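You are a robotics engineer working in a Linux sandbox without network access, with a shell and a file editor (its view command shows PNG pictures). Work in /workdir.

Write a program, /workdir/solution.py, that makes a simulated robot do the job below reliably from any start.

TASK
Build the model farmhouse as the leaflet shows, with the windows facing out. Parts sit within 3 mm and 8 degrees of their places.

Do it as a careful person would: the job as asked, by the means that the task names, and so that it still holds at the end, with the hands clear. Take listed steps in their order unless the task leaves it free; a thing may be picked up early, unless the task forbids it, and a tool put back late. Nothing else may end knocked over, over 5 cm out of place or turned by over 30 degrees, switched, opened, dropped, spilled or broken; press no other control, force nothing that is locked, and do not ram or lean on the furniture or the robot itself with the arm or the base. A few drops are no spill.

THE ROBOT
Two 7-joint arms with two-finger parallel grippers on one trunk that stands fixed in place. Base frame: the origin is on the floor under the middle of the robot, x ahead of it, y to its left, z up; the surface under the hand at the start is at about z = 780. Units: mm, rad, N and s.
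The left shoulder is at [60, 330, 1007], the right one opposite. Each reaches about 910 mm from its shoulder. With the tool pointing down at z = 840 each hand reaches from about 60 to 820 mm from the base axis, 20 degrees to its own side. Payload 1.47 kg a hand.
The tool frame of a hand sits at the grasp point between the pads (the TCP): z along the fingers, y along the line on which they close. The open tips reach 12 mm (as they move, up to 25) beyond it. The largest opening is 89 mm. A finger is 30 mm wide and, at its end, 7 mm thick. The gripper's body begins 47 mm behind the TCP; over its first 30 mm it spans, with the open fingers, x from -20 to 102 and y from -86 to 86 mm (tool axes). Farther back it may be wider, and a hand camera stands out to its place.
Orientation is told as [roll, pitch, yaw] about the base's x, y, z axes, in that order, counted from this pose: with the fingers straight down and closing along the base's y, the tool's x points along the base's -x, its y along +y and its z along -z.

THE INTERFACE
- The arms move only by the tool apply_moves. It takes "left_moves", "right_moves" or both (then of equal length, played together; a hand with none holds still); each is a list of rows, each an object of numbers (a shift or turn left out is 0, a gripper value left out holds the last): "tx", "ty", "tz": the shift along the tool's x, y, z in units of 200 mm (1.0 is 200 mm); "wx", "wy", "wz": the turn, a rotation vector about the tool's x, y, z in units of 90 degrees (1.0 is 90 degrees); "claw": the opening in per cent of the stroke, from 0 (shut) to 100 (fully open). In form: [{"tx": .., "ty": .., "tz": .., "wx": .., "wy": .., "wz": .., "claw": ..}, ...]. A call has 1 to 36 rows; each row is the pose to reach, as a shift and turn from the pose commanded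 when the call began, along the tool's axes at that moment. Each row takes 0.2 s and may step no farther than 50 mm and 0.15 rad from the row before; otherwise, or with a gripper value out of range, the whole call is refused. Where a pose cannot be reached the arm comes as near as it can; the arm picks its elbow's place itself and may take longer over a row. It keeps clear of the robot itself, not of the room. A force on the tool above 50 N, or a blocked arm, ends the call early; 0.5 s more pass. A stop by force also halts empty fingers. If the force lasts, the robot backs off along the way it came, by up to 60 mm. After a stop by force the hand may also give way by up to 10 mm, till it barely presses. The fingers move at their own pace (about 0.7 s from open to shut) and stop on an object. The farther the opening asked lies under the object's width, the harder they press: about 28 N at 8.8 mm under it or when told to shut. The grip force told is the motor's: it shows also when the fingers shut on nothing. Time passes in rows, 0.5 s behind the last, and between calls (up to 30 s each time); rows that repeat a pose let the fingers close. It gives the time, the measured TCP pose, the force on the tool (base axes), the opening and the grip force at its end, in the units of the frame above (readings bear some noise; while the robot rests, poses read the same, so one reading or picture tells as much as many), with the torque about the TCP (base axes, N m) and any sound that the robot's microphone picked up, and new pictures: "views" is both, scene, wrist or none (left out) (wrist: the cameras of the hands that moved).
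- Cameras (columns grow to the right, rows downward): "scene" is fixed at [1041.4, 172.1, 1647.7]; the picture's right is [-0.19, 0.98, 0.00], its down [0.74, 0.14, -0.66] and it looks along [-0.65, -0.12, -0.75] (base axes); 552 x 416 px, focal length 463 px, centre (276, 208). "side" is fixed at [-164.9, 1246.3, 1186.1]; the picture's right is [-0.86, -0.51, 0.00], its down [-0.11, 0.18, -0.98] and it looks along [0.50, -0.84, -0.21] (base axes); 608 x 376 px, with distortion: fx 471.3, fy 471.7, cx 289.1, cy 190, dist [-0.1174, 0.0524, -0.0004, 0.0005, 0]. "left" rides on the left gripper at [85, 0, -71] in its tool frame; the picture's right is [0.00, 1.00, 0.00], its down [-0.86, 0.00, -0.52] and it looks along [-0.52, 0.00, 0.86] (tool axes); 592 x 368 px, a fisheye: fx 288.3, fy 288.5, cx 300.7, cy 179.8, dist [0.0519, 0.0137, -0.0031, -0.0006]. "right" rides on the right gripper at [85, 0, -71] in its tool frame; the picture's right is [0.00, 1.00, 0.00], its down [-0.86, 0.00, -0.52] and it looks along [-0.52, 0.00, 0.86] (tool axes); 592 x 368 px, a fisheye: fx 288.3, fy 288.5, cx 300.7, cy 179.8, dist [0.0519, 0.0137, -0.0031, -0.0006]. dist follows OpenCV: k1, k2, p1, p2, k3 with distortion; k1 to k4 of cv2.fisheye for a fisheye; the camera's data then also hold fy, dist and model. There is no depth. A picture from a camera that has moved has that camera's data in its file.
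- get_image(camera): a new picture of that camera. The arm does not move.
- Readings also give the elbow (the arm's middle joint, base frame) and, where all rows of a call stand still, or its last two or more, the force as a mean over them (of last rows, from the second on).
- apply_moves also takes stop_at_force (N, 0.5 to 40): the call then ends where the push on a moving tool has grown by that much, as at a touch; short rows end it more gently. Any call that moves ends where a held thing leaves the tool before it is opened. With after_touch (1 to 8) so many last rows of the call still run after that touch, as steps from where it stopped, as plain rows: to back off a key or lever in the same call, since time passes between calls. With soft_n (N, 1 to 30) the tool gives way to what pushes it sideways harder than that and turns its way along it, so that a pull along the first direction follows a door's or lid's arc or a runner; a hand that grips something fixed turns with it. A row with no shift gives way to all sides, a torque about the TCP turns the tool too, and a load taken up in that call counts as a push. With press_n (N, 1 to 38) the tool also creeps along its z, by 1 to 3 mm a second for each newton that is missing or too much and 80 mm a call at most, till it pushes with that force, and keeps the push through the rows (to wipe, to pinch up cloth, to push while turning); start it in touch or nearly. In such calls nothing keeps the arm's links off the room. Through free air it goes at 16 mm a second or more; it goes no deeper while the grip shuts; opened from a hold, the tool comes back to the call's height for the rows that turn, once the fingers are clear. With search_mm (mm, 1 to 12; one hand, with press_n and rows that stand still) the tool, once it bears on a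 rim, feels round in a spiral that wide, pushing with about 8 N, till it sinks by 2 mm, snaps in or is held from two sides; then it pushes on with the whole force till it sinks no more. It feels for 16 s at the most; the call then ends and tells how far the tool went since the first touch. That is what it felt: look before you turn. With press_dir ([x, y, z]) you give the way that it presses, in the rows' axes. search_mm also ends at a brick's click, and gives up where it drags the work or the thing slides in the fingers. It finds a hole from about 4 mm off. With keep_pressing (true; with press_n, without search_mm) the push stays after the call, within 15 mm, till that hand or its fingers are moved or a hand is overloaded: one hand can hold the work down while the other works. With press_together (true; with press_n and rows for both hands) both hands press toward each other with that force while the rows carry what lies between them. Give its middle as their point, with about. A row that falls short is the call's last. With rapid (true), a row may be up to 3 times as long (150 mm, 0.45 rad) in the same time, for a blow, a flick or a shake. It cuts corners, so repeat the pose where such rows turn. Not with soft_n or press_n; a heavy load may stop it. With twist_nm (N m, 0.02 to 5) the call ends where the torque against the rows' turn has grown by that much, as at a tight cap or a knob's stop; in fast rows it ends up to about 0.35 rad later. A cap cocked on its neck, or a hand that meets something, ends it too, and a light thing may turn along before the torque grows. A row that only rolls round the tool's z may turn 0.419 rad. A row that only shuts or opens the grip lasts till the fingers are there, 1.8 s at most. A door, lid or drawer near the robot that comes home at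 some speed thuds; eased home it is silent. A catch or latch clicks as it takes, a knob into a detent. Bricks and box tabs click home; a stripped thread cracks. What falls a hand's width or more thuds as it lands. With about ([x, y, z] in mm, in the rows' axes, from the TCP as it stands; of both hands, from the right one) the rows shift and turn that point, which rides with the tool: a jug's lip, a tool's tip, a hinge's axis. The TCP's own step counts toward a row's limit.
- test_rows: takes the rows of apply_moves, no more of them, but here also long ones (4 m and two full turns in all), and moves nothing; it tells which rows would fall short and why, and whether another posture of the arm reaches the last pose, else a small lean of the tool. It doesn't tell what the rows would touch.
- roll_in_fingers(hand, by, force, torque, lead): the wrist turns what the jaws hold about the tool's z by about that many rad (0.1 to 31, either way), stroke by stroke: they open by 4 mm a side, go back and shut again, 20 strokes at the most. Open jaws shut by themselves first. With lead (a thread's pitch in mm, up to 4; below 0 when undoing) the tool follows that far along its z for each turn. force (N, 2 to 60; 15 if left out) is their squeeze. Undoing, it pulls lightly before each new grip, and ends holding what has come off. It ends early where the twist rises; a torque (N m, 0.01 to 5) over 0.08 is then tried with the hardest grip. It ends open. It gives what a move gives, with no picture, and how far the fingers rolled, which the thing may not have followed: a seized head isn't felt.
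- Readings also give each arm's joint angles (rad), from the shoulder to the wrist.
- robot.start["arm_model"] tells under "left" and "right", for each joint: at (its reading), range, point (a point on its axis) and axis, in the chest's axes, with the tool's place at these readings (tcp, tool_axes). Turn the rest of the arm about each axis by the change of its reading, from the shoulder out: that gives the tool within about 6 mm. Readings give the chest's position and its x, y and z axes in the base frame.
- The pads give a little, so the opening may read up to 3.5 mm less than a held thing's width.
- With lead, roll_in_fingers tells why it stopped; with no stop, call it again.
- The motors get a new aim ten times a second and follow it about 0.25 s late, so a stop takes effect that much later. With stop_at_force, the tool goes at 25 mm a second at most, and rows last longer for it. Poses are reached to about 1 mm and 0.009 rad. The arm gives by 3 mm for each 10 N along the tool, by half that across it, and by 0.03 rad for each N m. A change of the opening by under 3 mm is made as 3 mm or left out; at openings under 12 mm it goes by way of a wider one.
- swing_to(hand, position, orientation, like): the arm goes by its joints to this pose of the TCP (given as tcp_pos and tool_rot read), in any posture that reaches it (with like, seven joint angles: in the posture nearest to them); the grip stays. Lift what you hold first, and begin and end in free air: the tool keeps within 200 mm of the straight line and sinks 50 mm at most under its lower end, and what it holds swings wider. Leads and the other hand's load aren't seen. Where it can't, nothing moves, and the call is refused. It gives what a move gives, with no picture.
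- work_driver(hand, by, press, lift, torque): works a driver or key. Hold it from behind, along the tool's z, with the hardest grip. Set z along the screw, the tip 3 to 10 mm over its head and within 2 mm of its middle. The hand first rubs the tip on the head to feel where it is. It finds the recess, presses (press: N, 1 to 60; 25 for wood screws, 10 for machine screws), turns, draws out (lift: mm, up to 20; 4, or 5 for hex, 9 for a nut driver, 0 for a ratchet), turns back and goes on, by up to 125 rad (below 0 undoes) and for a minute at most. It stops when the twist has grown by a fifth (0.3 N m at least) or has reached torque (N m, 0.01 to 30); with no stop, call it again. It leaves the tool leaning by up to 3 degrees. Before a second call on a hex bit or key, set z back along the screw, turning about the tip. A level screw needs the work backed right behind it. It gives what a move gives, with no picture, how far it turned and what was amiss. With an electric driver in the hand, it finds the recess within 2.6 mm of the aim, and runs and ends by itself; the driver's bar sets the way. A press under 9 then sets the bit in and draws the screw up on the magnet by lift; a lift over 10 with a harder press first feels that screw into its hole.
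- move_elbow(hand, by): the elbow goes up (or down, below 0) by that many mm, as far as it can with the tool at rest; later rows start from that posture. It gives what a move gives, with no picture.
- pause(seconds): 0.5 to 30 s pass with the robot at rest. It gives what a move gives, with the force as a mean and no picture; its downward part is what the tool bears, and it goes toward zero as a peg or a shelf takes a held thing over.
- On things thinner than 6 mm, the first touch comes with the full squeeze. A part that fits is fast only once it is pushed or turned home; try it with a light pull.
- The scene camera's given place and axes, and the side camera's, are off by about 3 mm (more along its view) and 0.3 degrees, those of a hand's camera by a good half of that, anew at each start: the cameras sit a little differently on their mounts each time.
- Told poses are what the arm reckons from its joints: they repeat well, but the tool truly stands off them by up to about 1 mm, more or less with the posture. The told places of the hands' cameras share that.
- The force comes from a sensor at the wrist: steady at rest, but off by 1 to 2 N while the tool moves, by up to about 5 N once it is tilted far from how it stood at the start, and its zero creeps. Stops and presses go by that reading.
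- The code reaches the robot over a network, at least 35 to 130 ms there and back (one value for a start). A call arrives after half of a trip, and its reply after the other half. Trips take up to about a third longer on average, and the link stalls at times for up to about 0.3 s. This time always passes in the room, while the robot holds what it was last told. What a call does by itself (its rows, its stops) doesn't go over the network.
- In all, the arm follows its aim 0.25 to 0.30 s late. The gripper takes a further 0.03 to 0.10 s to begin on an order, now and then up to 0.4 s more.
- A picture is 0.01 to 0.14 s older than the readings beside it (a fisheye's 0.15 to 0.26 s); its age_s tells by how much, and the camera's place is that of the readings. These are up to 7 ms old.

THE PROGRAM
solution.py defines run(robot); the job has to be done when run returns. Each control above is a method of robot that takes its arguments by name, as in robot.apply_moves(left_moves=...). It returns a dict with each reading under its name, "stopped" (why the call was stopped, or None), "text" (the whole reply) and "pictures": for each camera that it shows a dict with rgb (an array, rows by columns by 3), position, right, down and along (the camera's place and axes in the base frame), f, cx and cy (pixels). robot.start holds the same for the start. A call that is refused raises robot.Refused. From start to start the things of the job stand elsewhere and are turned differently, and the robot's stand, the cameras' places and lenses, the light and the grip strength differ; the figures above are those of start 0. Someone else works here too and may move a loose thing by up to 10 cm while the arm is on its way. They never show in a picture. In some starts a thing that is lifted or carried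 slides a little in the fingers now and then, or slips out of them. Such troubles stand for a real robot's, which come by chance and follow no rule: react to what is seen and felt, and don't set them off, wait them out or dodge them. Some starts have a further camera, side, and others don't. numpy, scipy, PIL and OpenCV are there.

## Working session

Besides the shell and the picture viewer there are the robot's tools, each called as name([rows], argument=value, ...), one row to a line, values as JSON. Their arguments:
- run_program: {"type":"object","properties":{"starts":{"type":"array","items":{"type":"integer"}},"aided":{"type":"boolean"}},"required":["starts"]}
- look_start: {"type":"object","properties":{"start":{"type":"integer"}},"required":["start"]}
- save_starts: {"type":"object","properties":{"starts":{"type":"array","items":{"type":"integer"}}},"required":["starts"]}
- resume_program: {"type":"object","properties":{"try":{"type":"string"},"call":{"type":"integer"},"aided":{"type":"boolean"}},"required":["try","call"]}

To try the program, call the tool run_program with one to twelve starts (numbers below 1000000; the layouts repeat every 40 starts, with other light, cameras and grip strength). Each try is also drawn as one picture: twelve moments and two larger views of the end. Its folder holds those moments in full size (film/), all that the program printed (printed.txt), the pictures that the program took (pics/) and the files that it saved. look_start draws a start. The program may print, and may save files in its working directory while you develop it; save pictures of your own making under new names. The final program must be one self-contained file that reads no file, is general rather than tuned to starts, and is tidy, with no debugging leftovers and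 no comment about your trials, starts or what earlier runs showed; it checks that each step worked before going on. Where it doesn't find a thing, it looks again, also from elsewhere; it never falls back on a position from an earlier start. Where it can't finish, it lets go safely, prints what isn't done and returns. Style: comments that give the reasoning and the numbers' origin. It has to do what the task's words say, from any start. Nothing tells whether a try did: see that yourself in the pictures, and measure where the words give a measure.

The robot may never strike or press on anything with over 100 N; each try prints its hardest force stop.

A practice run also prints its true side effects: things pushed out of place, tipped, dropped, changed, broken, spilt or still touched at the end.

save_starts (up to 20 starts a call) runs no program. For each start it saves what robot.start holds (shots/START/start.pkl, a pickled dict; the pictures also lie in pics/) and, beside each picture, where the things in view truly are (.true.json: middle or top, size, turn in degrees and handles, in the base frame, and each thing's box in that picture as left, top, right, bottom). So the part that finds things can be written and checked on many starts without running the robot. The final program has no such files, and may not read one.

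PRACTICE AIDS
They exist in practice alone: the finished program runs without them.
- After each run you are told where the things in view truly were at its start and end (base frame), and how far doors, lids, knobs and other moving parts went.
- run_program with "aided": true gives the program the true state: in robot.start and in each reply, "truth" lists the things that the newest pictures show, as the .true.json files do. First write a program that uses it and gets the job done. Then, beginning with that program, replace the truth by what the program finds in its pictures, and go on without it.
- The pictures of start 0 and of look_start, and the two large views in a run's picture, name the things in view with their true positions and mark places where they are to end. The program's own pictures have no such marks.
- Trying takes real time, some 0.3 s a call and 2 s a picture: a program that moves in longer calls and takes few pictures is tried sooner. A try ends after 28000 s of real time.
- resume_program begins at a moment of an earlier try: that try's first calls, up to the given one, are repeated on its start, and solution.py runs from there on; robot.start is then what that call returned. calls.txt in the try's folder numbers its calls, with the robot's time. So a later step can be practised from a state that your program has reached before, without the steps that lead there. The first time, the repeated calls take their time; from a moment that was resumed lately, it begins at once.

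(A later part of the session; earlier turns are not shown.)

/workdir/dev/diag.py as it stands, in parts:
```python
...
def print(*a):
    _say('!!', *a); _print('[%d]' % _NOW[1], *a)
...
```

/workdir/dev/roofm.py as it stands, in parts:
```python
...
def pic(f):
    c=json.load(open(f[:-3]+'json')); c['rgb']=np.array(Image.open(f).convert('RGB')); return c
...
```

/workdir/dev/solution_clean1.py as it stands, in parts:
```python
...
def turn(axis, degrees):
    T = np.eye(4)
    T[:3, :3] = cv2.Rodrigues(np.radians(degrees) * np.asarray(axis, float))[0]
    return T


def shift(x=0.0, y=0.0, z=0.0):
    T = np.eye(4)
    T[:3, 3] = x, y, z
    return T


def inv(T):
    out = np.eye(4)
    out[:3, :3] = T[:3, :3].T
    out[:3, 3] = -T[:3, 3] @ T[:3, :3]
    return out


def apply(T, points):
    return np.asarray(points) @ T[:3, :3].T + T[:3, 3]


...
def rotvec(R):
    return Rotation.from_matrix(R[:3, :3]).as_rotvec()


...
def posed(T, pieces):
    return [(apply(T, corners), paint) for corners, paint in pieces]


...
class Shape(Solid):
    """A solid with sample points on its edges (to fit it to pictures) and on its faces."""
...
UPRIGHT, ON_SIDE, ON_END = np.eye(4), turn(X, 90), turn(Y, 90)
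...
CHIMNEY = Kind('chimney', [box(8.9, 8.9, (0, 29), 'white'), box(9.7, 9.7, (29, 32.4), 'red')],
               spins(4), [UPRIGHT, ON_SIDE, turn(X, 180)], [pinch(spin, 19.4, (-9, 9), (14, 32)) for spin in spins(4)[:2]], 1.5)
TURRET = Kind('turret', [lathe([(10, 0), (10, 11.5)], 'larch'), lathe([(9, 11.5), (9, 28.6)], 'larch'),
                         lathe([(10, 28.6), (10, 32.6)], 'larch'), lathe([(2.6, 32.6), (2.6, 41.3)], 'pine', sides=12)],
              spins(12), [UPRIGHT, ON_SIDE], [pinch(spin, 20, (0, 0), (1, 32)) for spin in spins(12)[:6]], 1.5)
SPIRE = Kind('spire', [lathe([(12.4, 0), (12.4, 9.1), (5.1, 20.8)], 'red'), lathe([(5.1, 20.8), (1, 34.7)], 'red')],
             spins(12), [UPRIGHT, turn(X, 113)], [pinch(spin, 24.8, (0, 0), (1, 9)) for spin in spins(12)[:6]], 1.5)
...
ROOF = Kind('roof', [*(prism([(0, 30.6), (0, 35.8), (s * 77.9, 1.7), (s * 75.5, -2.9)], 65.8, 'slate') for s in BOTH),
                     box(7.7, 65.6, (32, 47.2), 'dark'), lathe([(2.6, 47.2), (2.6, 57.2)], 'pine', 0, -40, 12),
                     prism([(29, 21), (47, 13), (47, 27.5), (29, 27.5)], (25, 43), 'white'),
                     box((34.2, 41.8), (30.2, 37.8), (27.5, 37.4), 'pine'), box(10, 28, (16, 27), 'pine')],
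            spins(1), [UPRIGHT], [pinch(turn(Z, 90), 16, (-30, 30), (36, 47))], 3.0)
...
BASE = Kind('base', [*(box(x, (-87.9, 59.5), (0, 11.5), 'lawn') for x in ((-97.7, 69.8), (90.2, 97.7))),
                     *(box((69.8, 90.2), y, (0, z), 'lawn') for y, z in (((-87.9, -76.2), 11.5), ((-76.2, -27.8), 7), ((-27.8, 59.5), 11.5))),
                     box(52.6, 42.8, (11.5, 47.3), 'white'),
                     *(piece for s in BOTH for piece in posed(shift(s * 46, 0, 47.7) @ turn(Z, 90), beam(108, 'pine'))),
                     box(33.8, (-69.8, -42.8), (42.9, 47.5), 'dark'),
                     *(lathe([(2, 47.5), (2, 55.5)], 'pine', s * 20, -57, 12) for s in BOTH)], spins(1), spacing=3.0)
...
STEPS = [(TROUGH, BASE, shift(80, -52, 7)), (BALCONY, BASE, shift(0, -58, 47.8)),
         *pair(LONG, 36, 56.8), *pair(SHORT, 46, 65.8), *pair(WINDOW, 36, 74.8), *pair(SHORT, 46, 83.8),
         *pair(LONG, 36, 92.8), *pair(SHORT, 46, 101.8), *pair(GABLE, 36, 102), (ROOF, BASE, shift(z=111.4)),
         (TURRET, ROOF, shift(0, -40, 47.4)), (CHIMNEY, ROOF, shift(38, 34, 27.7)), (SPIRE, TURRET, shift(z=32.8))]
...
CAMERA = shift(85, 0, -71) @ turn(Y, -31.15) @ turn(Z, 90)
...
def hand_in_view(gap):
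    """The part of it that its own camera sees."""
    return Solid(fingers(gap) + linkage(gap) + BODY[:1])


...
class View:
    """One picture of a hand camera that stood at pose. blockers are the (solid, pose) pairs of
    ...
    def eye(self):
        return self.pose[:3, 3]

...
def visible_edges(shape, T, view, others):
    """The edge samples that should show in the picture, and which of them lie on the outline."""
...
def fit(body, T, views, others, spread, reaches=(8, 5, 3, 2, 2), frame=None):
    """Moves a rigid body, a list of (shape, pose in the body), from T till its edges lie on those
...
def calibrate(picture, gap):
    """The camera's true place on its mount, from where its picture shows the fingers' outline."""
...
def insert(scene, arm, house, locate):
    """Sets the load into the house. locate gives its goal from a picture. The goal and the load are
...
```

resume_program(try="035_start39", call=513)

```text
start 39: the program ran to its end; ended at 1181 s after 57 calls; force stops 0; side effects: none; picture: runs/038_start39/film.png
truly, at the start (base frame, mm): farmhouse base middle [480.0, -143.0, 817.0], turned 172.0 degrees; model balcony middle [395.0, -374.0, 800.0], turned 1.0 degrees; model water trough middle [571.0, -269.0, 798.0], turned 121.0 degrees; long beam middle [412.0, 285.0, 798.0], turned 0.0 degrees; long beam middle [412.0, 244.0, 798.0], turned 0.0 degrees; short beam middle [412.0, 121.0, 798.0], turned 0.0 degrees; short beam middle [412.0, 80.0, 798.0], turned 0.0 degrees; window beam middle [521.0, 235.0, 798.0], turned -90.0 degrees; window beam middle [620.0, 223.0, 790.0], turned 95.0 degrees; short beam middle [514.0, 32.0, 798.0], turned -18.0 degrees; short beam middle [425.0, -22.0, 798.0], turned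 -176.0 degrees; long beam middle [412.0, 203.0, 798.0], turned 0.0 degrees; long beam middle [412.0, 162.0, 798.0], turned 0.0 degrees; short beam middle [555.0, 280.0, 798.0], turned 97.0 degrees; short beam middle [579.0, 105.0, 798.0], turned 22.0 degrees; model gable middle [365.0, -525.0, 809.0], turned -90.0 degrees
truly, at the end (base frame, mm): farmhouse base middle [480.0, -143.0, 817.0], turned 171.0 degrees; model balcony middle [487.0, -99.0, 848.0], turned 171.0 degrees; model water trough middle [407.0, -93.0, 805.0], turned 172.0 degrees; long beam middle [473.0, -192.0, 881.0], turned -9.0 degrees; long beam middle [484.0, -121.0, 881.0], turned -9.0 degrees; short beam middle [525.0, -164.0, 873.0], turned -98.0 degrees; short beam middle [433.0, -150.0, 873.0], turned 82.0 degrees; window beam middle [484.0, -121.0, 864.0], turned 172.0 degrees; window beam middle [473.0, -194.0, 864.0], turned 172.0 degrees; short beam middle [524.0, -164.0, 855.0], turned -99.0 degrees; short beam middle [432.0, -151.0, 855.0], turned -99.0 degrees; long beam middle [473.0, -192.0, 846.0], turned -8.0 degrees; long beam middle [484.0, -121.0, 846.0], turned -8.0 degrees; short beam middle [433.0, -150.0, 890.0], turned 81.0 degrees; short beam middle [524.0, -164.0, 890.0], turned 81.0 degrees; model gable middle [473.0, -192.0, 911.0], turned -9.0 degrees
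[np.float64(0.04), np.float64(0.0), np.float64(0.04), np.float64(0.05), np.float64(0.04), np.float64(0.0), np.float64(0.03), np.float64(0.0), np.float64(0.0), np.float64(0.72)]
[[-9.85647356e-01 -1.68753702e-01  4.63446156e-03  4.78147310e+02]
 [ 1.68731968e-01 -9.85650576e-01 -4.73970565e-03 -1.54407535e+02]
 [ 5.36780258e-03 -3.88969652e-03  9.99978028e-01  7.90328996e+02]
 [ 0.00000000e+00  0.00000000e+00  0.00000000e+00  1.00000000e+00]]
```

```bash
cd /workdir && cp dev/solution_clean1.py solution.py && ls runs | tail -4
```

```text
035_start38
035_start39
037_start32
038_start39
```

```bash
cd /workdir && cat > dev/ringm.py <<'EOF'
import sys; sys.path.insert(0,'/workdir/dev')
from roofm import *
def ring(d,orig,x,y,yaw,verbose=True):
    mount={n:calibrate(pic(f'{orig}/pics/000_{n}.png'),88.7) for n in ('left','right')}
    H=shift(x,y,789)@turn(Z,yaw)@shift(0,14.2,0)
    views=[]
    for f in sorted(glob.glob(d+'/pics/*.png')):
        n='left' if 'left' in f else 'right' if 'right' in f else None
        if not n: continue
        c=pic(f); T=np.eye(4); T[:3,:3]=Rotation.from_matrix(np.array([c['right'],c['down'],c['along']]).T).as_matrix(); T[:3,3]=c['position']
        v=View(c,T@mount[n],[(hand_in_view(g),T@inv(CAMERA)) for g in (40,80)]); v.name=os.path.basename(f)
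        if 150<np.linalg.norm((v.eye-H[:3,3])[:2])<235 and v.eye[2]<1130: views.append(v)
    place={BASE:UPRIGHT}; logs=[]
    for k,p,T in STEPS:
        if k in (ROOF,TURRET,CHIMNEY,SPIRE): place[k]=place[p]@T
        else: logs+=posed(T,k.shape.pieces)
    walls=Shape(logs,3.0)
    tw=lambda e:[*e[:3,3],*np.degrees(rotvec(e))]
    # bundle: per-view camera shift from the base's edges, then each part across all views
    good=[]
    for v in views:
        oth=[(ROOF.shape,H@place[ROOF]),(walls,H)]
        B=fit([(BASE.shape,UPRIGHT)],H,[v],oth,np.array([3,3,2,.15,.15,.7]),(5,4,3,2,2))
        nb=len(visible_edges(BASE.shape,B,v,oth)[0])
        if nb>150:
            C=H@inv(B); v.pose=C@v.pose; v.blockers=[(s,C@T) for s,T in v.blockers]; good.append(v)
            if verbose: print('  ',v.name,np.round(apply(inv(H),v.eye)),nb,np.round(tw(inv(H)@B),1))
    print(d,len(good),'views')
    cur={k:H@place[k] for k in (ROOF,TURRET,CHIMNEY,SPIRE)}
    for k in cur:
        oth=[(q.shape,T) for q,T in cur.items() if q is not k]
        cur[k]=T=fit([(k.shape,UPRIGHT)],cur[k],good,oth,np.array([4,4,3,3,3,4]),(7,5,3,2,2,2))
        m=shift(*k.shape.middle)
        e=inv(H@place[k]@m)@T@m
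        print(f'   {k.name:8s}',np.round(tw(e),1),f'|{np.linalg.norm(e[:3,3]):.1f}|')
    return good,cur,H
if __name__=='__main__':
    ring(sys.argv[1],sys.argv[2],*map(float,sys.argv[3:6]))
EOF
python dev/ringm.py runs/037_start32 runs/034_start32 401 -50 -90; python dev/ringm.py runs/038_start39 runs/035_start39 480 -143 171.4
```

```text
   552_right.png [   3. -216.  253.] 412 [ 0.2 -0.9 -0.2  0.1  0.   0.1]
   554_right.png [ 109. -184.  252.] 401 [ 0.2 -0.8 -0.7  0.1  0.   0.1]
   556_right.png [  -1. -184.  331.] 350 [ 0.2 -0.8  0.4 -0.1  0.   0.3]
   558_right.png [  95. -158.  332.] 286 [ 0.3  0.3 -0.3  0.   0.   0. ]
   560_right.png [ 191. -104.  250.] 418 [ 0.2 -1.4 -0.   0.   0.   0. ]
   562_right.png [164. -88. 332.] 295 [-0.4 -1.6 -1.  -0.   0.1  0.2]
   564_right.png [216.   5. 249.] 318 [ 0.8 -0.5 -0.2  0.  -0.   0. ]
   566_right.png [185.   5. 329.] 282 [ 1.  -0.5  0.9 -0.  -0.  -0. ]
   568_right.png [161. 101. 331.] 253 [-0.2 -1.2 -1.8 -0.   0.1 -0. ]
   570_right.png [186. 113. 248.] 407 [ 0.8 -0.5  0.1 -0.  -0.   0.2]
   572_right.png [ 91. 168. 328.] 360 [ 0.8 -0.2  0.2 -0.  -0.   0.1]
   578_right.png [ -3. 191. 328.] 281 [ 0.4  0.4  0.4  0.  -0.   0. ]
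   582_left.png [-109. -187.  253.] 385 [-0.2 -0.3 -0.1  0.  -0.   0. ]
   584_left.png [ -95. -160.  331.] 274 [-0.4  0.6  0.5  0.1 -0.   0.2]
   586_left.png [-191. -106.  251.] 399 [-0.4 -0.3  0.   0.1 -0.   0.1]
   588_left.png [-167.  -90.  331.] 267 [ 2.  -0.6 -1.1 -0.   0.1 -0. ]
   590_left.png [-220.    3.  249.] 296 [-1.3 -0.6  0.4 -0.  -0.   0. ]
   592_left.png [-191.    3.  327.] 263 [-1.5 -0.7  1.5 -0.   0.1  0. ]
   594_left.png [-166.  100.  330.] 230 [ 0.9 -2.  -1.7 -0.  -0.   0.1]
   596_left.png [-191.  112.  248.] 374 [-1.1 -1.   0.3 -0.1  0.  -0.2]
   598_left.png [-97. 167. 328.] 333 [-1.3 -0.4 -0.  -0.1  0.  -0.1]
runs/037_start32 21 views
   roof     [-0.7  2.2 -0.4 -0.2 -0.  -0.2] |2.4|
   turret   [-0.6  2.6  0.8 -0.8 -0.2 -5.3] |2.8|
   chimney  [-0.5  2.2 -0.4  0.9 -0.5 -0.4] |2.3|
   spire    [-1.1  3.1  0.6 -1.5  0.1 -0.9] |3.4|
   575_right.png [216.  -7. 251.] 322 [ 1.1  0.7  0.4  0.1 -0.  -0.1]
   577_right.png [191. 102. 251.] 393 [ 0.   0.1 -0.8 -0.  -0.   0.1]
   579_right.png [187.  -9. 332.] 281 [ 1.2  1.2  0.6  0.   0.  -0. ]
   581_right.png [164.  89. 333.] 243 [ 0.1  0.3 -1.6  0.   0.  -0.2]
   583_right.png [ 187. -118.  252.] 405 [ 0.6  1.   0.3  0.1  0.  -0.1]
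   585_right.png [ 158. -101.  334.] 300 [ 0.7  1.  -1.5  0.1 -0.1  0.1]
   587_right.png [112. 183. 250.] 393 [ 0.3  1.2 -0.2  0.  -0.1 -0.1]
   589_right.png [ 96. 158. 330.] 338 [ 1.3  0.8  0.2  0.  -0.   0.2]
   591_right.png [  6. 219. 249.] 329 [-1.5  0.5  0.5  0.   0.   0.1]
   593_right.png [  4. 190. 329.] 266 [-1.2  0.5  0.8  0.1  0.   0.1]
   595_right.png [-90. 167. 328.] 336 [-1.7  0.5  1.   0.1  0.  -0. ]
   597_right.png [-105.  194.  248.] 363 [-1.2 -0.1  0.7 -0.   0.   0. ]
   599_right.png [ -99. -161.  332.] 324 [-0.7 -0.  -0.4  0.  -0.   0.1]
   601_right.png [-164.  101.  333.] 231 [ 0.4 -1.9 -1.9 -0.  -0.1  0.1]
   603_right.png [-188.  114.  247.] 382 [-0.9 -0.9  0.6 -0.   0.  -0.3]
   605_right.png [-167.  -90.  330.] 280 [-0.6 -0.5 -0.3 -0.   0.  -0. ]
   607_right.png [-191.    6.  329.] 259 [-0.7 -1.3  1.3 -0.   0.   0.1]
   609_right.png [-193. -103.  250.] 394 [-0.5 -0.5  0.1  0.1 -0.   0.1]
   614_left.png [ 107. -194.  255.] 387 [ 0.4  0.4 -0.   0.1 -0.   0. ]
   617_left.png [  89. -168.  331.] 322 [ 0.8 -0.3  1.1 -0.  -0.1  0. ]
   619_left.png [  -5. -191.  332.] 350 [ 0.8 -0.3  0.2  0.  -0.  -0. ]
   621_left.png [  -6. -222.  251.] 332 [ 0.6  0.1  0.7  0.  -0.   0.1]
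   623_left.png [-115. -191.  251.] 356 [ 0.5  0.2  0.9  0.  -0.  -0. ]
runs/038_start39 23 views
   roof     [-0.9 -1.3 -0.1  0.1 -0.1 -1.4] |1.6|
   turret   [-1.9 -1.8  1.1  0.2 -0.5  3.8] |2.9|
   chimney  [ 0.  -2.   0.2  0.3  0.1 -1.5] |2.0|
   spire    [-1.8 -1.6  1.3  0.2 -0.1  1.9] |2.7|
```

```bash
cd /workdir && cmp solution.py dev/solution_clean1.py && cat dev/diag.py dev/lg.py build.sh; ls runs/033_start83 runs/031_*/ | head -40; du -sh runs; df -h /workdir | tail -1; nproc; free -g | head -2
```

```text
# ---- practice diagnostics (never part of the final file) ----
import pickle, time, sys, traceback
_LOG = []; _PECKS = []; _T0 = time.time(); _NOW = [0.0, 0]
_F = open('diag.txt', 'w')
_print = print
def _say(*a): _print('[%4.0f|%3d]' % tuple(_NOW), *a, flush=True, file=_F)
def print(*a):
    _say('!!', *a); _print('[%d]' % _NOW[1], *a)
def _r(v, n=1): return ' '.join('%.*f' % (n, x) for x in np.ravel(v))
def _d(A, B):
    s = difference(A, B); return _r(s[:3]) + ' / ' + _r(np.degrees(s[3:]))
def _wrap(name, before=None, after=None, owner=None):
    space = globals() if owner is None else None
    f = space[name] if space else getattr(owner, name)
    def g(*a, **k):
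        c = before(*a, **k) if before else None
        r = f(*a, **k)
        if after: after(c, r, *a, **k)
        return r
    if space: space[name] = g
    else: setattr(owner, name, g)
_SC = [0]; _B = [None]; _GOAL = [None]
_wrap('agreement', after=lambda c, r, *a, **k: _SC.__setitem__(0, r))
_wrap('__init__', after=lambda c, r, self, robot: _B.__setitem__(0, self), owner=Builder)
_conf = confirm
def confirm(scene, part, view, *a):
    P = part.pose; _keep(view, 'confirm', part)
    try: _conf(scene, part, view, *a)
    finally: _say('  confirm', part.kind.name, '%.2f' % _SC[0], _d(part.pose @ shift(*part.kind.shape.middle), P @ shift(*part.kind.shape.middle)))
_sl = see_load
def see_load(arm):
    G = arm.grip; _keep(arm.view, 'load', arm.load)
    try: return _sl(arm)
    finally: _say('  load %.2f' % agreement(arm.load.kind.shape, arm.load.pose, [arm.view], []), _d(arm.grip @ shift(*arm.load.kind.shape.middle), G @ shift(*arm.load.kind.shape.middle)), 'gap', arm.gap)
def _before_track(self, parent, view):
    _keep(view, 'track', self.house); return self.house.pose, self.house.pose @ self.places[parent]
_wrap('track', before=_before_track, after=lambda c, r, self, parent, view: _say('  track %.2f' % _SC[0], _d(self.house.pose, c[0]), *(() if parent is BASE else ('parent', _d(r, self.house.pose @ self.places[parent])))), owner=Builder)
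def _keep(view, what, part):
    scene = _B[0].scene
    _LOG.append(dict(call=_NOW[1], what=what, pic=view._pic, pose=view.pose, cast=view.cast, hand=[(view._gap, T) for _, T in view.blockers], board=scene.board, step=20 - len(_B[0].wanted),
                     parts=[(p.kind.name, p.pose, p.kind.shape.pieces if p.kind.name in ('house', 'hand') else None) for p in scene.parts], index=scene.parts.index(part) if part in scene.parts else None,
                     lost=[(p.kind.name, p.pose, p.kind.shape.pieces if p.kind.name == 'house' else None) for p in scene.lost]))
def _after_read(c, r, self, reply):
    self.force = np.array(reply[f'{self.name}_wrist_force'])
    if self.view:
        p = reply['pictures'][self.name]; self.view._gap = self.gap
        self.view._pic = {**{k: p[k] for k in ('f', 'fy', 'cx', 'cy', 'dist')}, 'rgb': cv2.imencode('.png', np.asarray(p['rgb']))[1]}
_wrap('read', after=_after_read, owner=Arm)
_wrap('release_gap', before=lambda scene, arm, goal: _GOAL.__setitem__(0, goal))
_IN = [False]
_ins = insert
def insert(*a):
    _IN[0] = True
    try: return _ins(*a)
    finally: _IN[0] = False
def _after_lower(c, r, arm, T, *a):
    if _IN[0]:
        aim = _GOAL[0] @ inv(arm.grip); off = difference(arm.pose, aim)
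        _PECKS.append(dict(kind=arm.load.kind.name, step=20 - len(_B[0].wanted), arm=arm.name, height=r, aim=aim, pose=arm.pose, goal=_GOAL[0], house=_B[0].house.pose, text=_LAST[0], force=arm.force))
        _say('  peck %.1f' % r, 'tool-xy', _r(off[:2] @ np.array([unit(aim[:2, 0]), unit(aim[:2, 1])]).T), 'yaw', _r(np.degrees(off[5])), (_LAST[0] or '-')[11:17])
    else: _say('  lower %.1f' % r, 'off', _d(arm.pose, raised(T, r)), 'F', _r(arm.force), (_LAST[0] or '-')[:17])
_wrap('lower', after=_after_lower)
def _plan(p):
    T = p.part.pose @ p.tool @ p.lean; U = p.goal @ p.tool
    return '%s %s at %s cost %.1f gap %.0f tilt %.0f/%.0f lean %.0f tip %s -> %s' % (p.arm.name, p.part.kind.name, _r(p.part.middle, 0), p.cost, p.gap, angle_of(-T[2, 2]), angle_of(-U[2, 2]), apart(p.lean, UPRIGHT)[1], _r(apply(p.tool, [0, 0, tip_of(p.width)]), 0), _r(p.goal[:3, 3], 0))
_wrap('grasp', before=lambda scene, plan, *a: _say('GRASP', _plan(plan), 'real %.0f' % (time.time() - _T0)))
_wrap('find', before=lambda self, views, *a, **k: [_keep(v, 'find', None) for v in views], after=lambda c, r, self, views, *a, **k: _say('FIND', len(views), 'views; missing', [k.name for k in self.missing()]), owner=Builder)
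_wrap('fit_in', after=lambda c, r, self, plan, parent, place: _say('PLACED', plan.part.kind.name, 'seen off by', _d(inv(self.house.pose) @ plan.part.kind.twin_near(plan.part.pose, self.house.pose @ self.places[plan.part.kind]), self.places[plan.part.kind]), 'house', _r(self.house.pose[:3, 3]), _r(heading(self.house.pose[:3, 0]))), owner=Builder)
_wrap('hand_over', before=lambda self, part: _say('HANDOVER?', part.kind.name), owner=Builder)
_wrap('ease', before=lambda self, part, goals: _say('EASE', part.kind.name, _r(part.middle, 0), 'up', _r(part.pose[2, :3], 2)), owner=Builder)
_cs = is_seated
def is_seated(scene, part, goal, view):
    _keep(view, 'seat', part); _LOG[-1]['goal'] = goal
    r = _cs(scene, part, goal, view)
    c = part.kind.shape.corners; d = apply(part.pose, c) - apply(goal, c)
    _say('  seat' if r else '!! seat', part.kind.name, '%.2f' % agreement(part.kind.shape, part.pose, [view], scene.solids(part)), 'max %.1f z %.1f..%.1f' % (np.linalg.norm(d, axis=1).max(), d[:, 2].min(), d[:, 2].max()), 'slant %.0f' % angle_of(unit(view.eye - part.middle)[2]))
    return r
_dt = detect
def detect(scene, layers, kind, wanted, last, fallen, on_rim):
    t = time.process_time(); r = _dt(scene, layers, kind, wanted, last, fallen, on_rim)
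    if last or on_rim: _say('DETECT', kind.name, 'cpu %.0f' % (time.process_time() - t), *['%.2f at %s up %s' % (refine(kind, T, layers.views, scene.solids())[0], _r(apply(T, kind.shape.middle), 0), _r(T[2, :3], 2)) for T in r])
    return r
import os
_START = int(os.getcwd().split('start')[-1]) if 'start' in os.getcwd() else -1
_fr = feel_rim
def feel_rim(arm, T, inward):
    _IN[0] = False
    try: U = _fr(arm, T, inward)
    finally: _IN[0] = True
    _say('  rim %.1f' % (U[2, 3] - T[2, 3])); return U
_wrap('straighten', before=lambda arm, T: (arm.pose, _NOW[1]), after=lambda c, r, arm, T: _say('  straight', _NOW[1] - c[1], _d(c[0], T), '->', _d(arm.pose, T), 'F', _r(arm.force)))
_DROP = set(range(20)) if _START >= 1000 else set()
_RNG = np.random.default_rng(max(_START, 0))
_fi = Builder.fit_in
def _fit_in(self, plan, parent, place):
    step = 20 - len(self.wanted); arm = plan.arm
    if step in _DROP and _RNG.random() < 0.5:
        _DROP.remove(step)
        poses = self.scene.route(arm, stand_off(arm, plan.goal @ inv(arm.grip)), arm.gap)
        if poses is not None:
            arm.follow(poses[:max(1, int(len(poses) * _RNG.uniform(0.4, 1.05)))])
            _say('!! FORCED DROP', plan.part.kind.name, _r(plan.part.middle, 0), 'house', _r(self.house.middle, 0))
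            arm.set_gap(arm.width + 6); arm.set_gap(arm.width - 6)
            raise Trouble('dropped')
    return _fi(self, plan, parent, place)
Builder.fit_in = _fit_in
_LAST = [None]
def _after_follow(c, r, self, *a, **k):
    if np.linalg.norm(self.force) > 6: _say('!! FORCE', self.name, _r(self.force), 'at', _r(self.pose[:3, 3], 0), 'tilt %.0f' % angle_of(-self.pose[2, 2]))
_wrap('follow', after=_after_follow, owner=Arm)
_run = run
def run(robot):
    for name in ('apply_moves', 'test_rows', 'swing_to', 'pause', 'move_elbow'):
        def g(_f=getattr(robot, name), _n=name, **k):
            r = _f(**k); _NOW[1] += 1
            if 'time_s' in r: _NOW[0] = r['time_s']
            if _n == 'apply_moves':
                _LAST[0] = r['stopped']
                if r['stopped'] and 'stop_at_force' not in k: _say('  STOPPED', r['stopped'])
            if _n == 'test_rows' and 'every row is in reach' not in r['text']: _say('  test_rows:', r['text'][:230].replace('\n', ' '))
            return r
        setattr(robot, name, g)
    try: _run(robot)
    except Exception:
        _say('CRASH', traceback.format_exc()); raise
    finally:
        _say('END real %.0f cpu %.0f' % (time.time() - _T0, time.process_time())); pickle.dump(_LOG, open('log.pkl', 'wb')); pickle.dump(_PECKS, open('pecks.pkl', 'wb'))
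_wrap('drag', before=lambda scene, part, arm, T, way: _say('DRAG', part.kind.name, _r(part.middle, 0), arm.name, 'by', _r(way, 0), 'tilt %.0f' % angle_of(-T[2, 2])))
_wrap('swing', before=lambda self, goal: self.swivel, after=lambda c, r, self, goal: _say('  swing', self.name, '%.0f -> %.0f' % (c, self.swivel), _d(self.pose, goal)), owner=Arm)
import sys; sys.path.insert(0,'/workdir/dev')
from lib import *
KINDS={k.name:k for k in KIT+[WINDOW]}
class Entry:
    def __init__(s,e):
        s.__dict__.update(e); s.e=e
    def view(s):
        p=dict(s.pic); p['rgb']=cv2.imdecode(p['rgb'],1)
        return View(p,s.pose,[(hand_in_view(round(g)),T) for g,T in s.hand],s.cast)
    def scene(s):
        sc=Scene(s.board); sc.parts=[Part(KINDS[n] if pcs is None else Kind(n,pcs,spins(1),spacing=3.0),T) for n,T,pcs in s.parts]; return sc
    @property
    def part(s): return s.scene.parts[s.index]
    @property
    def name(s): return s.parts[s.index][0] if s.index is not None else None
    @property
    def tool(s): return s.hand[0][1]
def load_log(run):
    return [Entry(e) for e in pickle.load(open(glob.glob(f'/workdir/runs/{run}/log.pkl')[0],'rb'))]
if __name__=='__main__':
    # lg.py run call[,call..] [half] [scale]
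    L=load_log(sys.argv[1]); half=int(sys.argv[3]) if len(sys.argv)>3 else 110; sc=float(sys.argv[4]) if len(sys.argv)>4 else 2; ims=[]; labels=[]
    for c in map(int,sys.argv[2].split(',')):
        e=[e for e in L if e.call==c][0]; v=e.view
        if half: ims.append(overlay(v,[(e.part.kind.shape,e.part.pose)] if len(sys.argv)>5 else [],e.scene.solids(e.part),centre=e.part.middle,half=(half,half),sc=sc))
        else: ims.append(Image.fromarray(v.rgb).rotate(180))
        labels.append(f'{c} {e.what} {e.name}')
    sheet(ims,'/tmp/a.png',min(len(ims),max(1,1400//ims[0].width)),labels)
cd /workdir; cat src/[a-z]_*.py > solution.py; if [ "$1" = diag ]; then cat dev/diag.py >> solution.py; fi; python -m py_compile solution.py && wc -l solution.py
runs/031_start40/:
calls.txt
diag.txt
film
film.png
log.pkl
pecks.pkl
pics
printed.txt
solution.py

runs/031_start41/:
calls.txt
diag.txt
film
film.png
log.pkl
pecks.pkl
pics
printed.txt
solution.py

runs/031_start42/:
calls.txt
diag.txt
film
film.png
log.pkl
pecks.pkl
pics
printed.txt
solution.py

runs/031_start43/:
calls.txt
diag.txt
film
film.png
log.pkl
pecks.pkl
7.5G	runs
/dev/vda        252G  9.2G   72G  12% /
2
               total        used        free      shared  buff/cache   available
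Mem:               3           0           3           0           0           3
```

```bash
cd /workdir && sed -n 1,214p src/a_geometry.py
```

```text
"""Builds the model farmhouse as its leaflet shows.

The hand cameras survey the board, and shape models of the parts are fitted to the edges in their
pictures. For each step of the leaflet a grasp is chosen that suits both where a part lies and where
it goes; a part that is out of reach or the wrong way up is first laid elsewhere or handed over.
Over the house one picture measures both the load and its place, and the last millimetres go by feel.
A step counts as done once the touch and a further picture agree that the part is seated. Whatever
slips or is moved is searched for again.
"""
import collections
import contextlib
import functools
import itertools

import cv2
import numpy as np
from scipy import ndimage
from scipy.spatial import ConvexHull
from scipy.spatial.transform import Rotation

# ----------------------------------------------------------------------------------------------
# Geometry. A pose is a 4 x 4 matrix; lengths are mm, angles are degrees unless said otherwise.
# ----------------------------------------------------------------------------------------------
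X, Y, Z = np.eye(3)


def turn(axis, degrees):
    T = np.eye(4)
    T[:3, :3] = cv2.Rodrigues(np.radians(degrees) * np.asarray(axis, float))[0]
    return T


def shift(x=0.0, y=0.0, z=0.0):
    T = np.eye(4)
    T[:3, 3] = x, y, z
    return T


def inv(T):
    out = np.eye(4)
    out[:3, :3] = T[:3, :3].T
    out[:3, 3] = -T[:3, 3] @ T[:3, :3]
    return out


def apply(T, points):
    return np.asarray(points) @ T[:3, :3].T + T[:3, 3]


def unit(v):
    v = np.asarray(v, float)
    return v / np.maximum(np.linalg.norm(v, axis=-1, keepdims=True), 1e-9)


def dot(a, b):
    return np.einsum('...i,...i->...', a, b)


def angle_of(cosine):
    return np.degrees(np.arccos(np.clip(cosine, -1, 1)))


def rotvec(R):
    return Rotation.from_matrix(R[:3, :3]).as_rotvec()


def nudge(T, step):
    """T shifted by step[:3] and turned about its own origin by step[3:] (rad), in outer axes."""
    out = T.copy()
    out[:3, :3] = cv2.Rodrigues(np.asarray(step[3:], float))[0] @ T[:3, :3]
    out[:3, 3] += step[:3]
    return out


def difference(A, B):
    """The step that nudges B onto A."""
    return np.concatenate([A[:3, 3] - B[:3, 3], rotvec(A[:3, :3] @ B[:3, :3].T)])


def apart(A, B):
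    step = difference(A, B)
    return np.linalg.norm(step[:3]), np.degrees(np.linalg.norm(step[3:]))


def about(point, R):
    """The turn R, made about a point."""
    return shift(*point) @ R @ shift(*-np.asarray(point))


def grid(*axes):
    """All points of the grid over these axes; the last index runs over the coordinates."""
    return np.stack(np.meshgrid(*axes, indexing='ij'), -1).astype(float)


def heading(v):
    return np.degrees(np.arctan2(v[..., 1], v[..., 0]))


def box(x, y, z, paint):
    """A single number stands for a range that is even about zero."""
    ranges = [(-r, r) if np.isscalar(r) else r for r in (x, y, z)]
    return np.array(list(itertools.product(*ranges)), float), paint


def prism(outline_xz, y, paint):
    ends = (-y, y) if np.isscalar(y) else y
    return np.array([(x, e, z) for x, z in outline_xz for e in ends], float), paint


def lathe(profile_rz, paint, x=0.0, y=0.0, sides=20):
    angles = np.arange(sides) * 2 * np.pi / sides
    return np.array([(x + r * np.cos(a), y + r * np.sin(a), z)
                     for r, z in profile_rz for a in angles]), paint


def posed(T, pieces):
    return [(apply(T, corners), paint) for corners, paint in pieces]


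class Solid:
    """A union of convex pieces, each given as (corners, paint), for ray and distance queries."""

    def __init__(self, pieces):
        self.pieces = pieces
        self.hulls = [ConvexHull(corners) for corners, _ in pieces]
        planes = [h.equations[np.unique(h.equations.round(4) + 0.0, axis=0, return_index=True)[1]]
                  for h in self.hulls]
        self.starts = np.cumsum([0] + [len(p) for p in planes[:-1]])
        self.planes = np.vstack(planes).astype(np.float32)
        self.corners = np.vstack([corners for corners, _ in pieces])
        self.low, self.high = self.corners.min(0), self.corners.max(0)
        self.middle = (self.low + self.high) / 2
        self.radius = np.linalg.norm(self.corners - self.middle, axis=1).max()

    def gaps(self, points):
        """Distance of each point from each piece (below 0 inside; too small off a corner)."""
        heights = self.planes[:, :3] @ points.T.astype(np.float32) + self.planes[:, 3:]
        return np.maximum.reduceat(heights, self.starts).T

    def hides(self, eye, points):
        """Which of the points have a piece between them and the eye."""
        hidden = np.zeros(len(points), bool)
        rays = points - eye
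        nearest = np.clip(rays @ (self.middle - eye) / dot(rays, rays), 0, 1)
        close = np.linalg.norm(eye + nearest[:, None] * rays - self.middle, axis=1) < self.radius
        if close.any():
            slope = self.planes[:, :3] @ rays[close].T.astype(np.float32)
            slope[np.abs(slope) < 1e-6] = 1e-6
            crossing = -(self.planes[:, :3] @ eye.astype(np.float32) + self.planes[:, 3])[:, None] / slope
            enter = np.maximum.reduceat(np.where(slope < 0, crossing, 0), self.starts)
            leave = np.minimum.reduceat(np.where(slope > 0, crossing, 1), self.starts)
            hidden[close] = (np.maximum(enter, 0) < np.minimum(leave, 1)).any(0)
        return hidden


class Shape(Solid):
    """A solid with sample points on its edges (to fit it to pictures) and on its faces."""

    def __init__(self, pieces, spacing=2.5):
        super().__init__(pieces)
        self.paints = np.array([paint for _, paint in pieces])
        self._sample_edges(spacing)
        self._sample_faces(spacing)

    def _cover(self, points, owner):
        """The other piece that each point lies in, or -1."""
        gaps = self.gaps(points)
        gaps[np.arange(len(points)), owner] = 1
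        return np.where(gaps.min(1) < 0, gaps.argmin(1), -1)

    def _sample_edges(self, spacing):
        rows, first = [], 0
        for k, hull in enumerate(self.hulls):
            for i, j in {(min(i, j), max(i, j)) for i, near in enumerate(hull.neighbors) for j in near}:
                normals = hull.equations[[i, j], :3]
                if normals[0] @ normals[1] > 0.9999:
                    continue
                a, b = np.intersect1d(hull.simplices[i], hull.simplices[j])
                along = hull.points[b] - hull.points[a]
                inward, widths = [], []
                for plane, other in ((hull.equations[i], normals[1]), (hull.equations[j], normals[0])):
                    way = unit(np.cross(plane[:3], along))
                    inward.append(-way if way @ other > 0 else way)
                    face = hull.points[np.abs(hull.points @ plane[:3] + plane[3]) < 1e-3]
                    widths.append(((face - hull.points[a]) @ inward[-1]).max())
                count = max(1, round(np.linalg.norm(along) / spacing))
                rows += [(first + a, first + b, (n + 0.5) / count, k, normals, inward, widths) for n in range(count)]
            first += len(hull.points)
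        a, b, share, owner, normals, inward, widths = map(np.array, zip(*rows))
        points = self.corners[a] + share[:, None] * (self.corners[b] - self.corners[a])
        # An edge shows where both its faces lie bare, or where one runs into another paint.
        cover = np.stack([self._cover(points + 0.1 * normals[:, f] + 0.15 * inward[:, f], owner) for f in (0, 1)], 1)
        bare = cover < 0
        seam = (bare.sum(1) == 1) & (self.paints[cover.max(1)] != self.paints[owner])
        keep = bare.all(1) | seam
        self.edge, self.edge_way = points[keep], unit(self.corners[b] - self.corners[a])[keep]
        self.edge_normals, self.edge_widths, self.edge_bare = normals[keep], widths[keep], bare[keep]
        self.edge_out = unit(((normals + inward * seam[:, None, None]) * bare[..., None]).sum(1))[keep]
        self.edge_sharp = dot(normals[:, 0], normals[:, 1])[keep] < np.cos(np.radians(33))

    def _sample_faces(self, spacing):
        random = np.random.default_rng(0)
        points, normals, owner = [], [], []
        for k, hull in enumerate(self.hulls):
            corners = hull.points[hull.simplices]
            area = np.linalg.norm(np.cross(corners[:, 1] - corners[:, 0], corners[:, 2] - corners[:, 0]), axis=1) / 2
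            count = int(area.sum() / (1.2 * spacing) ** 2) + 4
            face = np.searchsorted(np.cumsum(area), (np.arange(count) + 0.5) / count * area.sum())
            points.append(np.einsum('ij,ijk->ik', random.dirichlet((1, 1, 1), count), corners[face]))
            normals.append(hull.equations[face, :3])
            owner.append(np.full(count, k))
        points, normals, owner = map(np.concatenate, (points, normals, owner))
        keep = self._cover(points + 0.1 * normals, owner) < 0
        self.face, self.face_normal, self.face_paint = points[keep], normals[keep], self.paints[owner[keep]]
```

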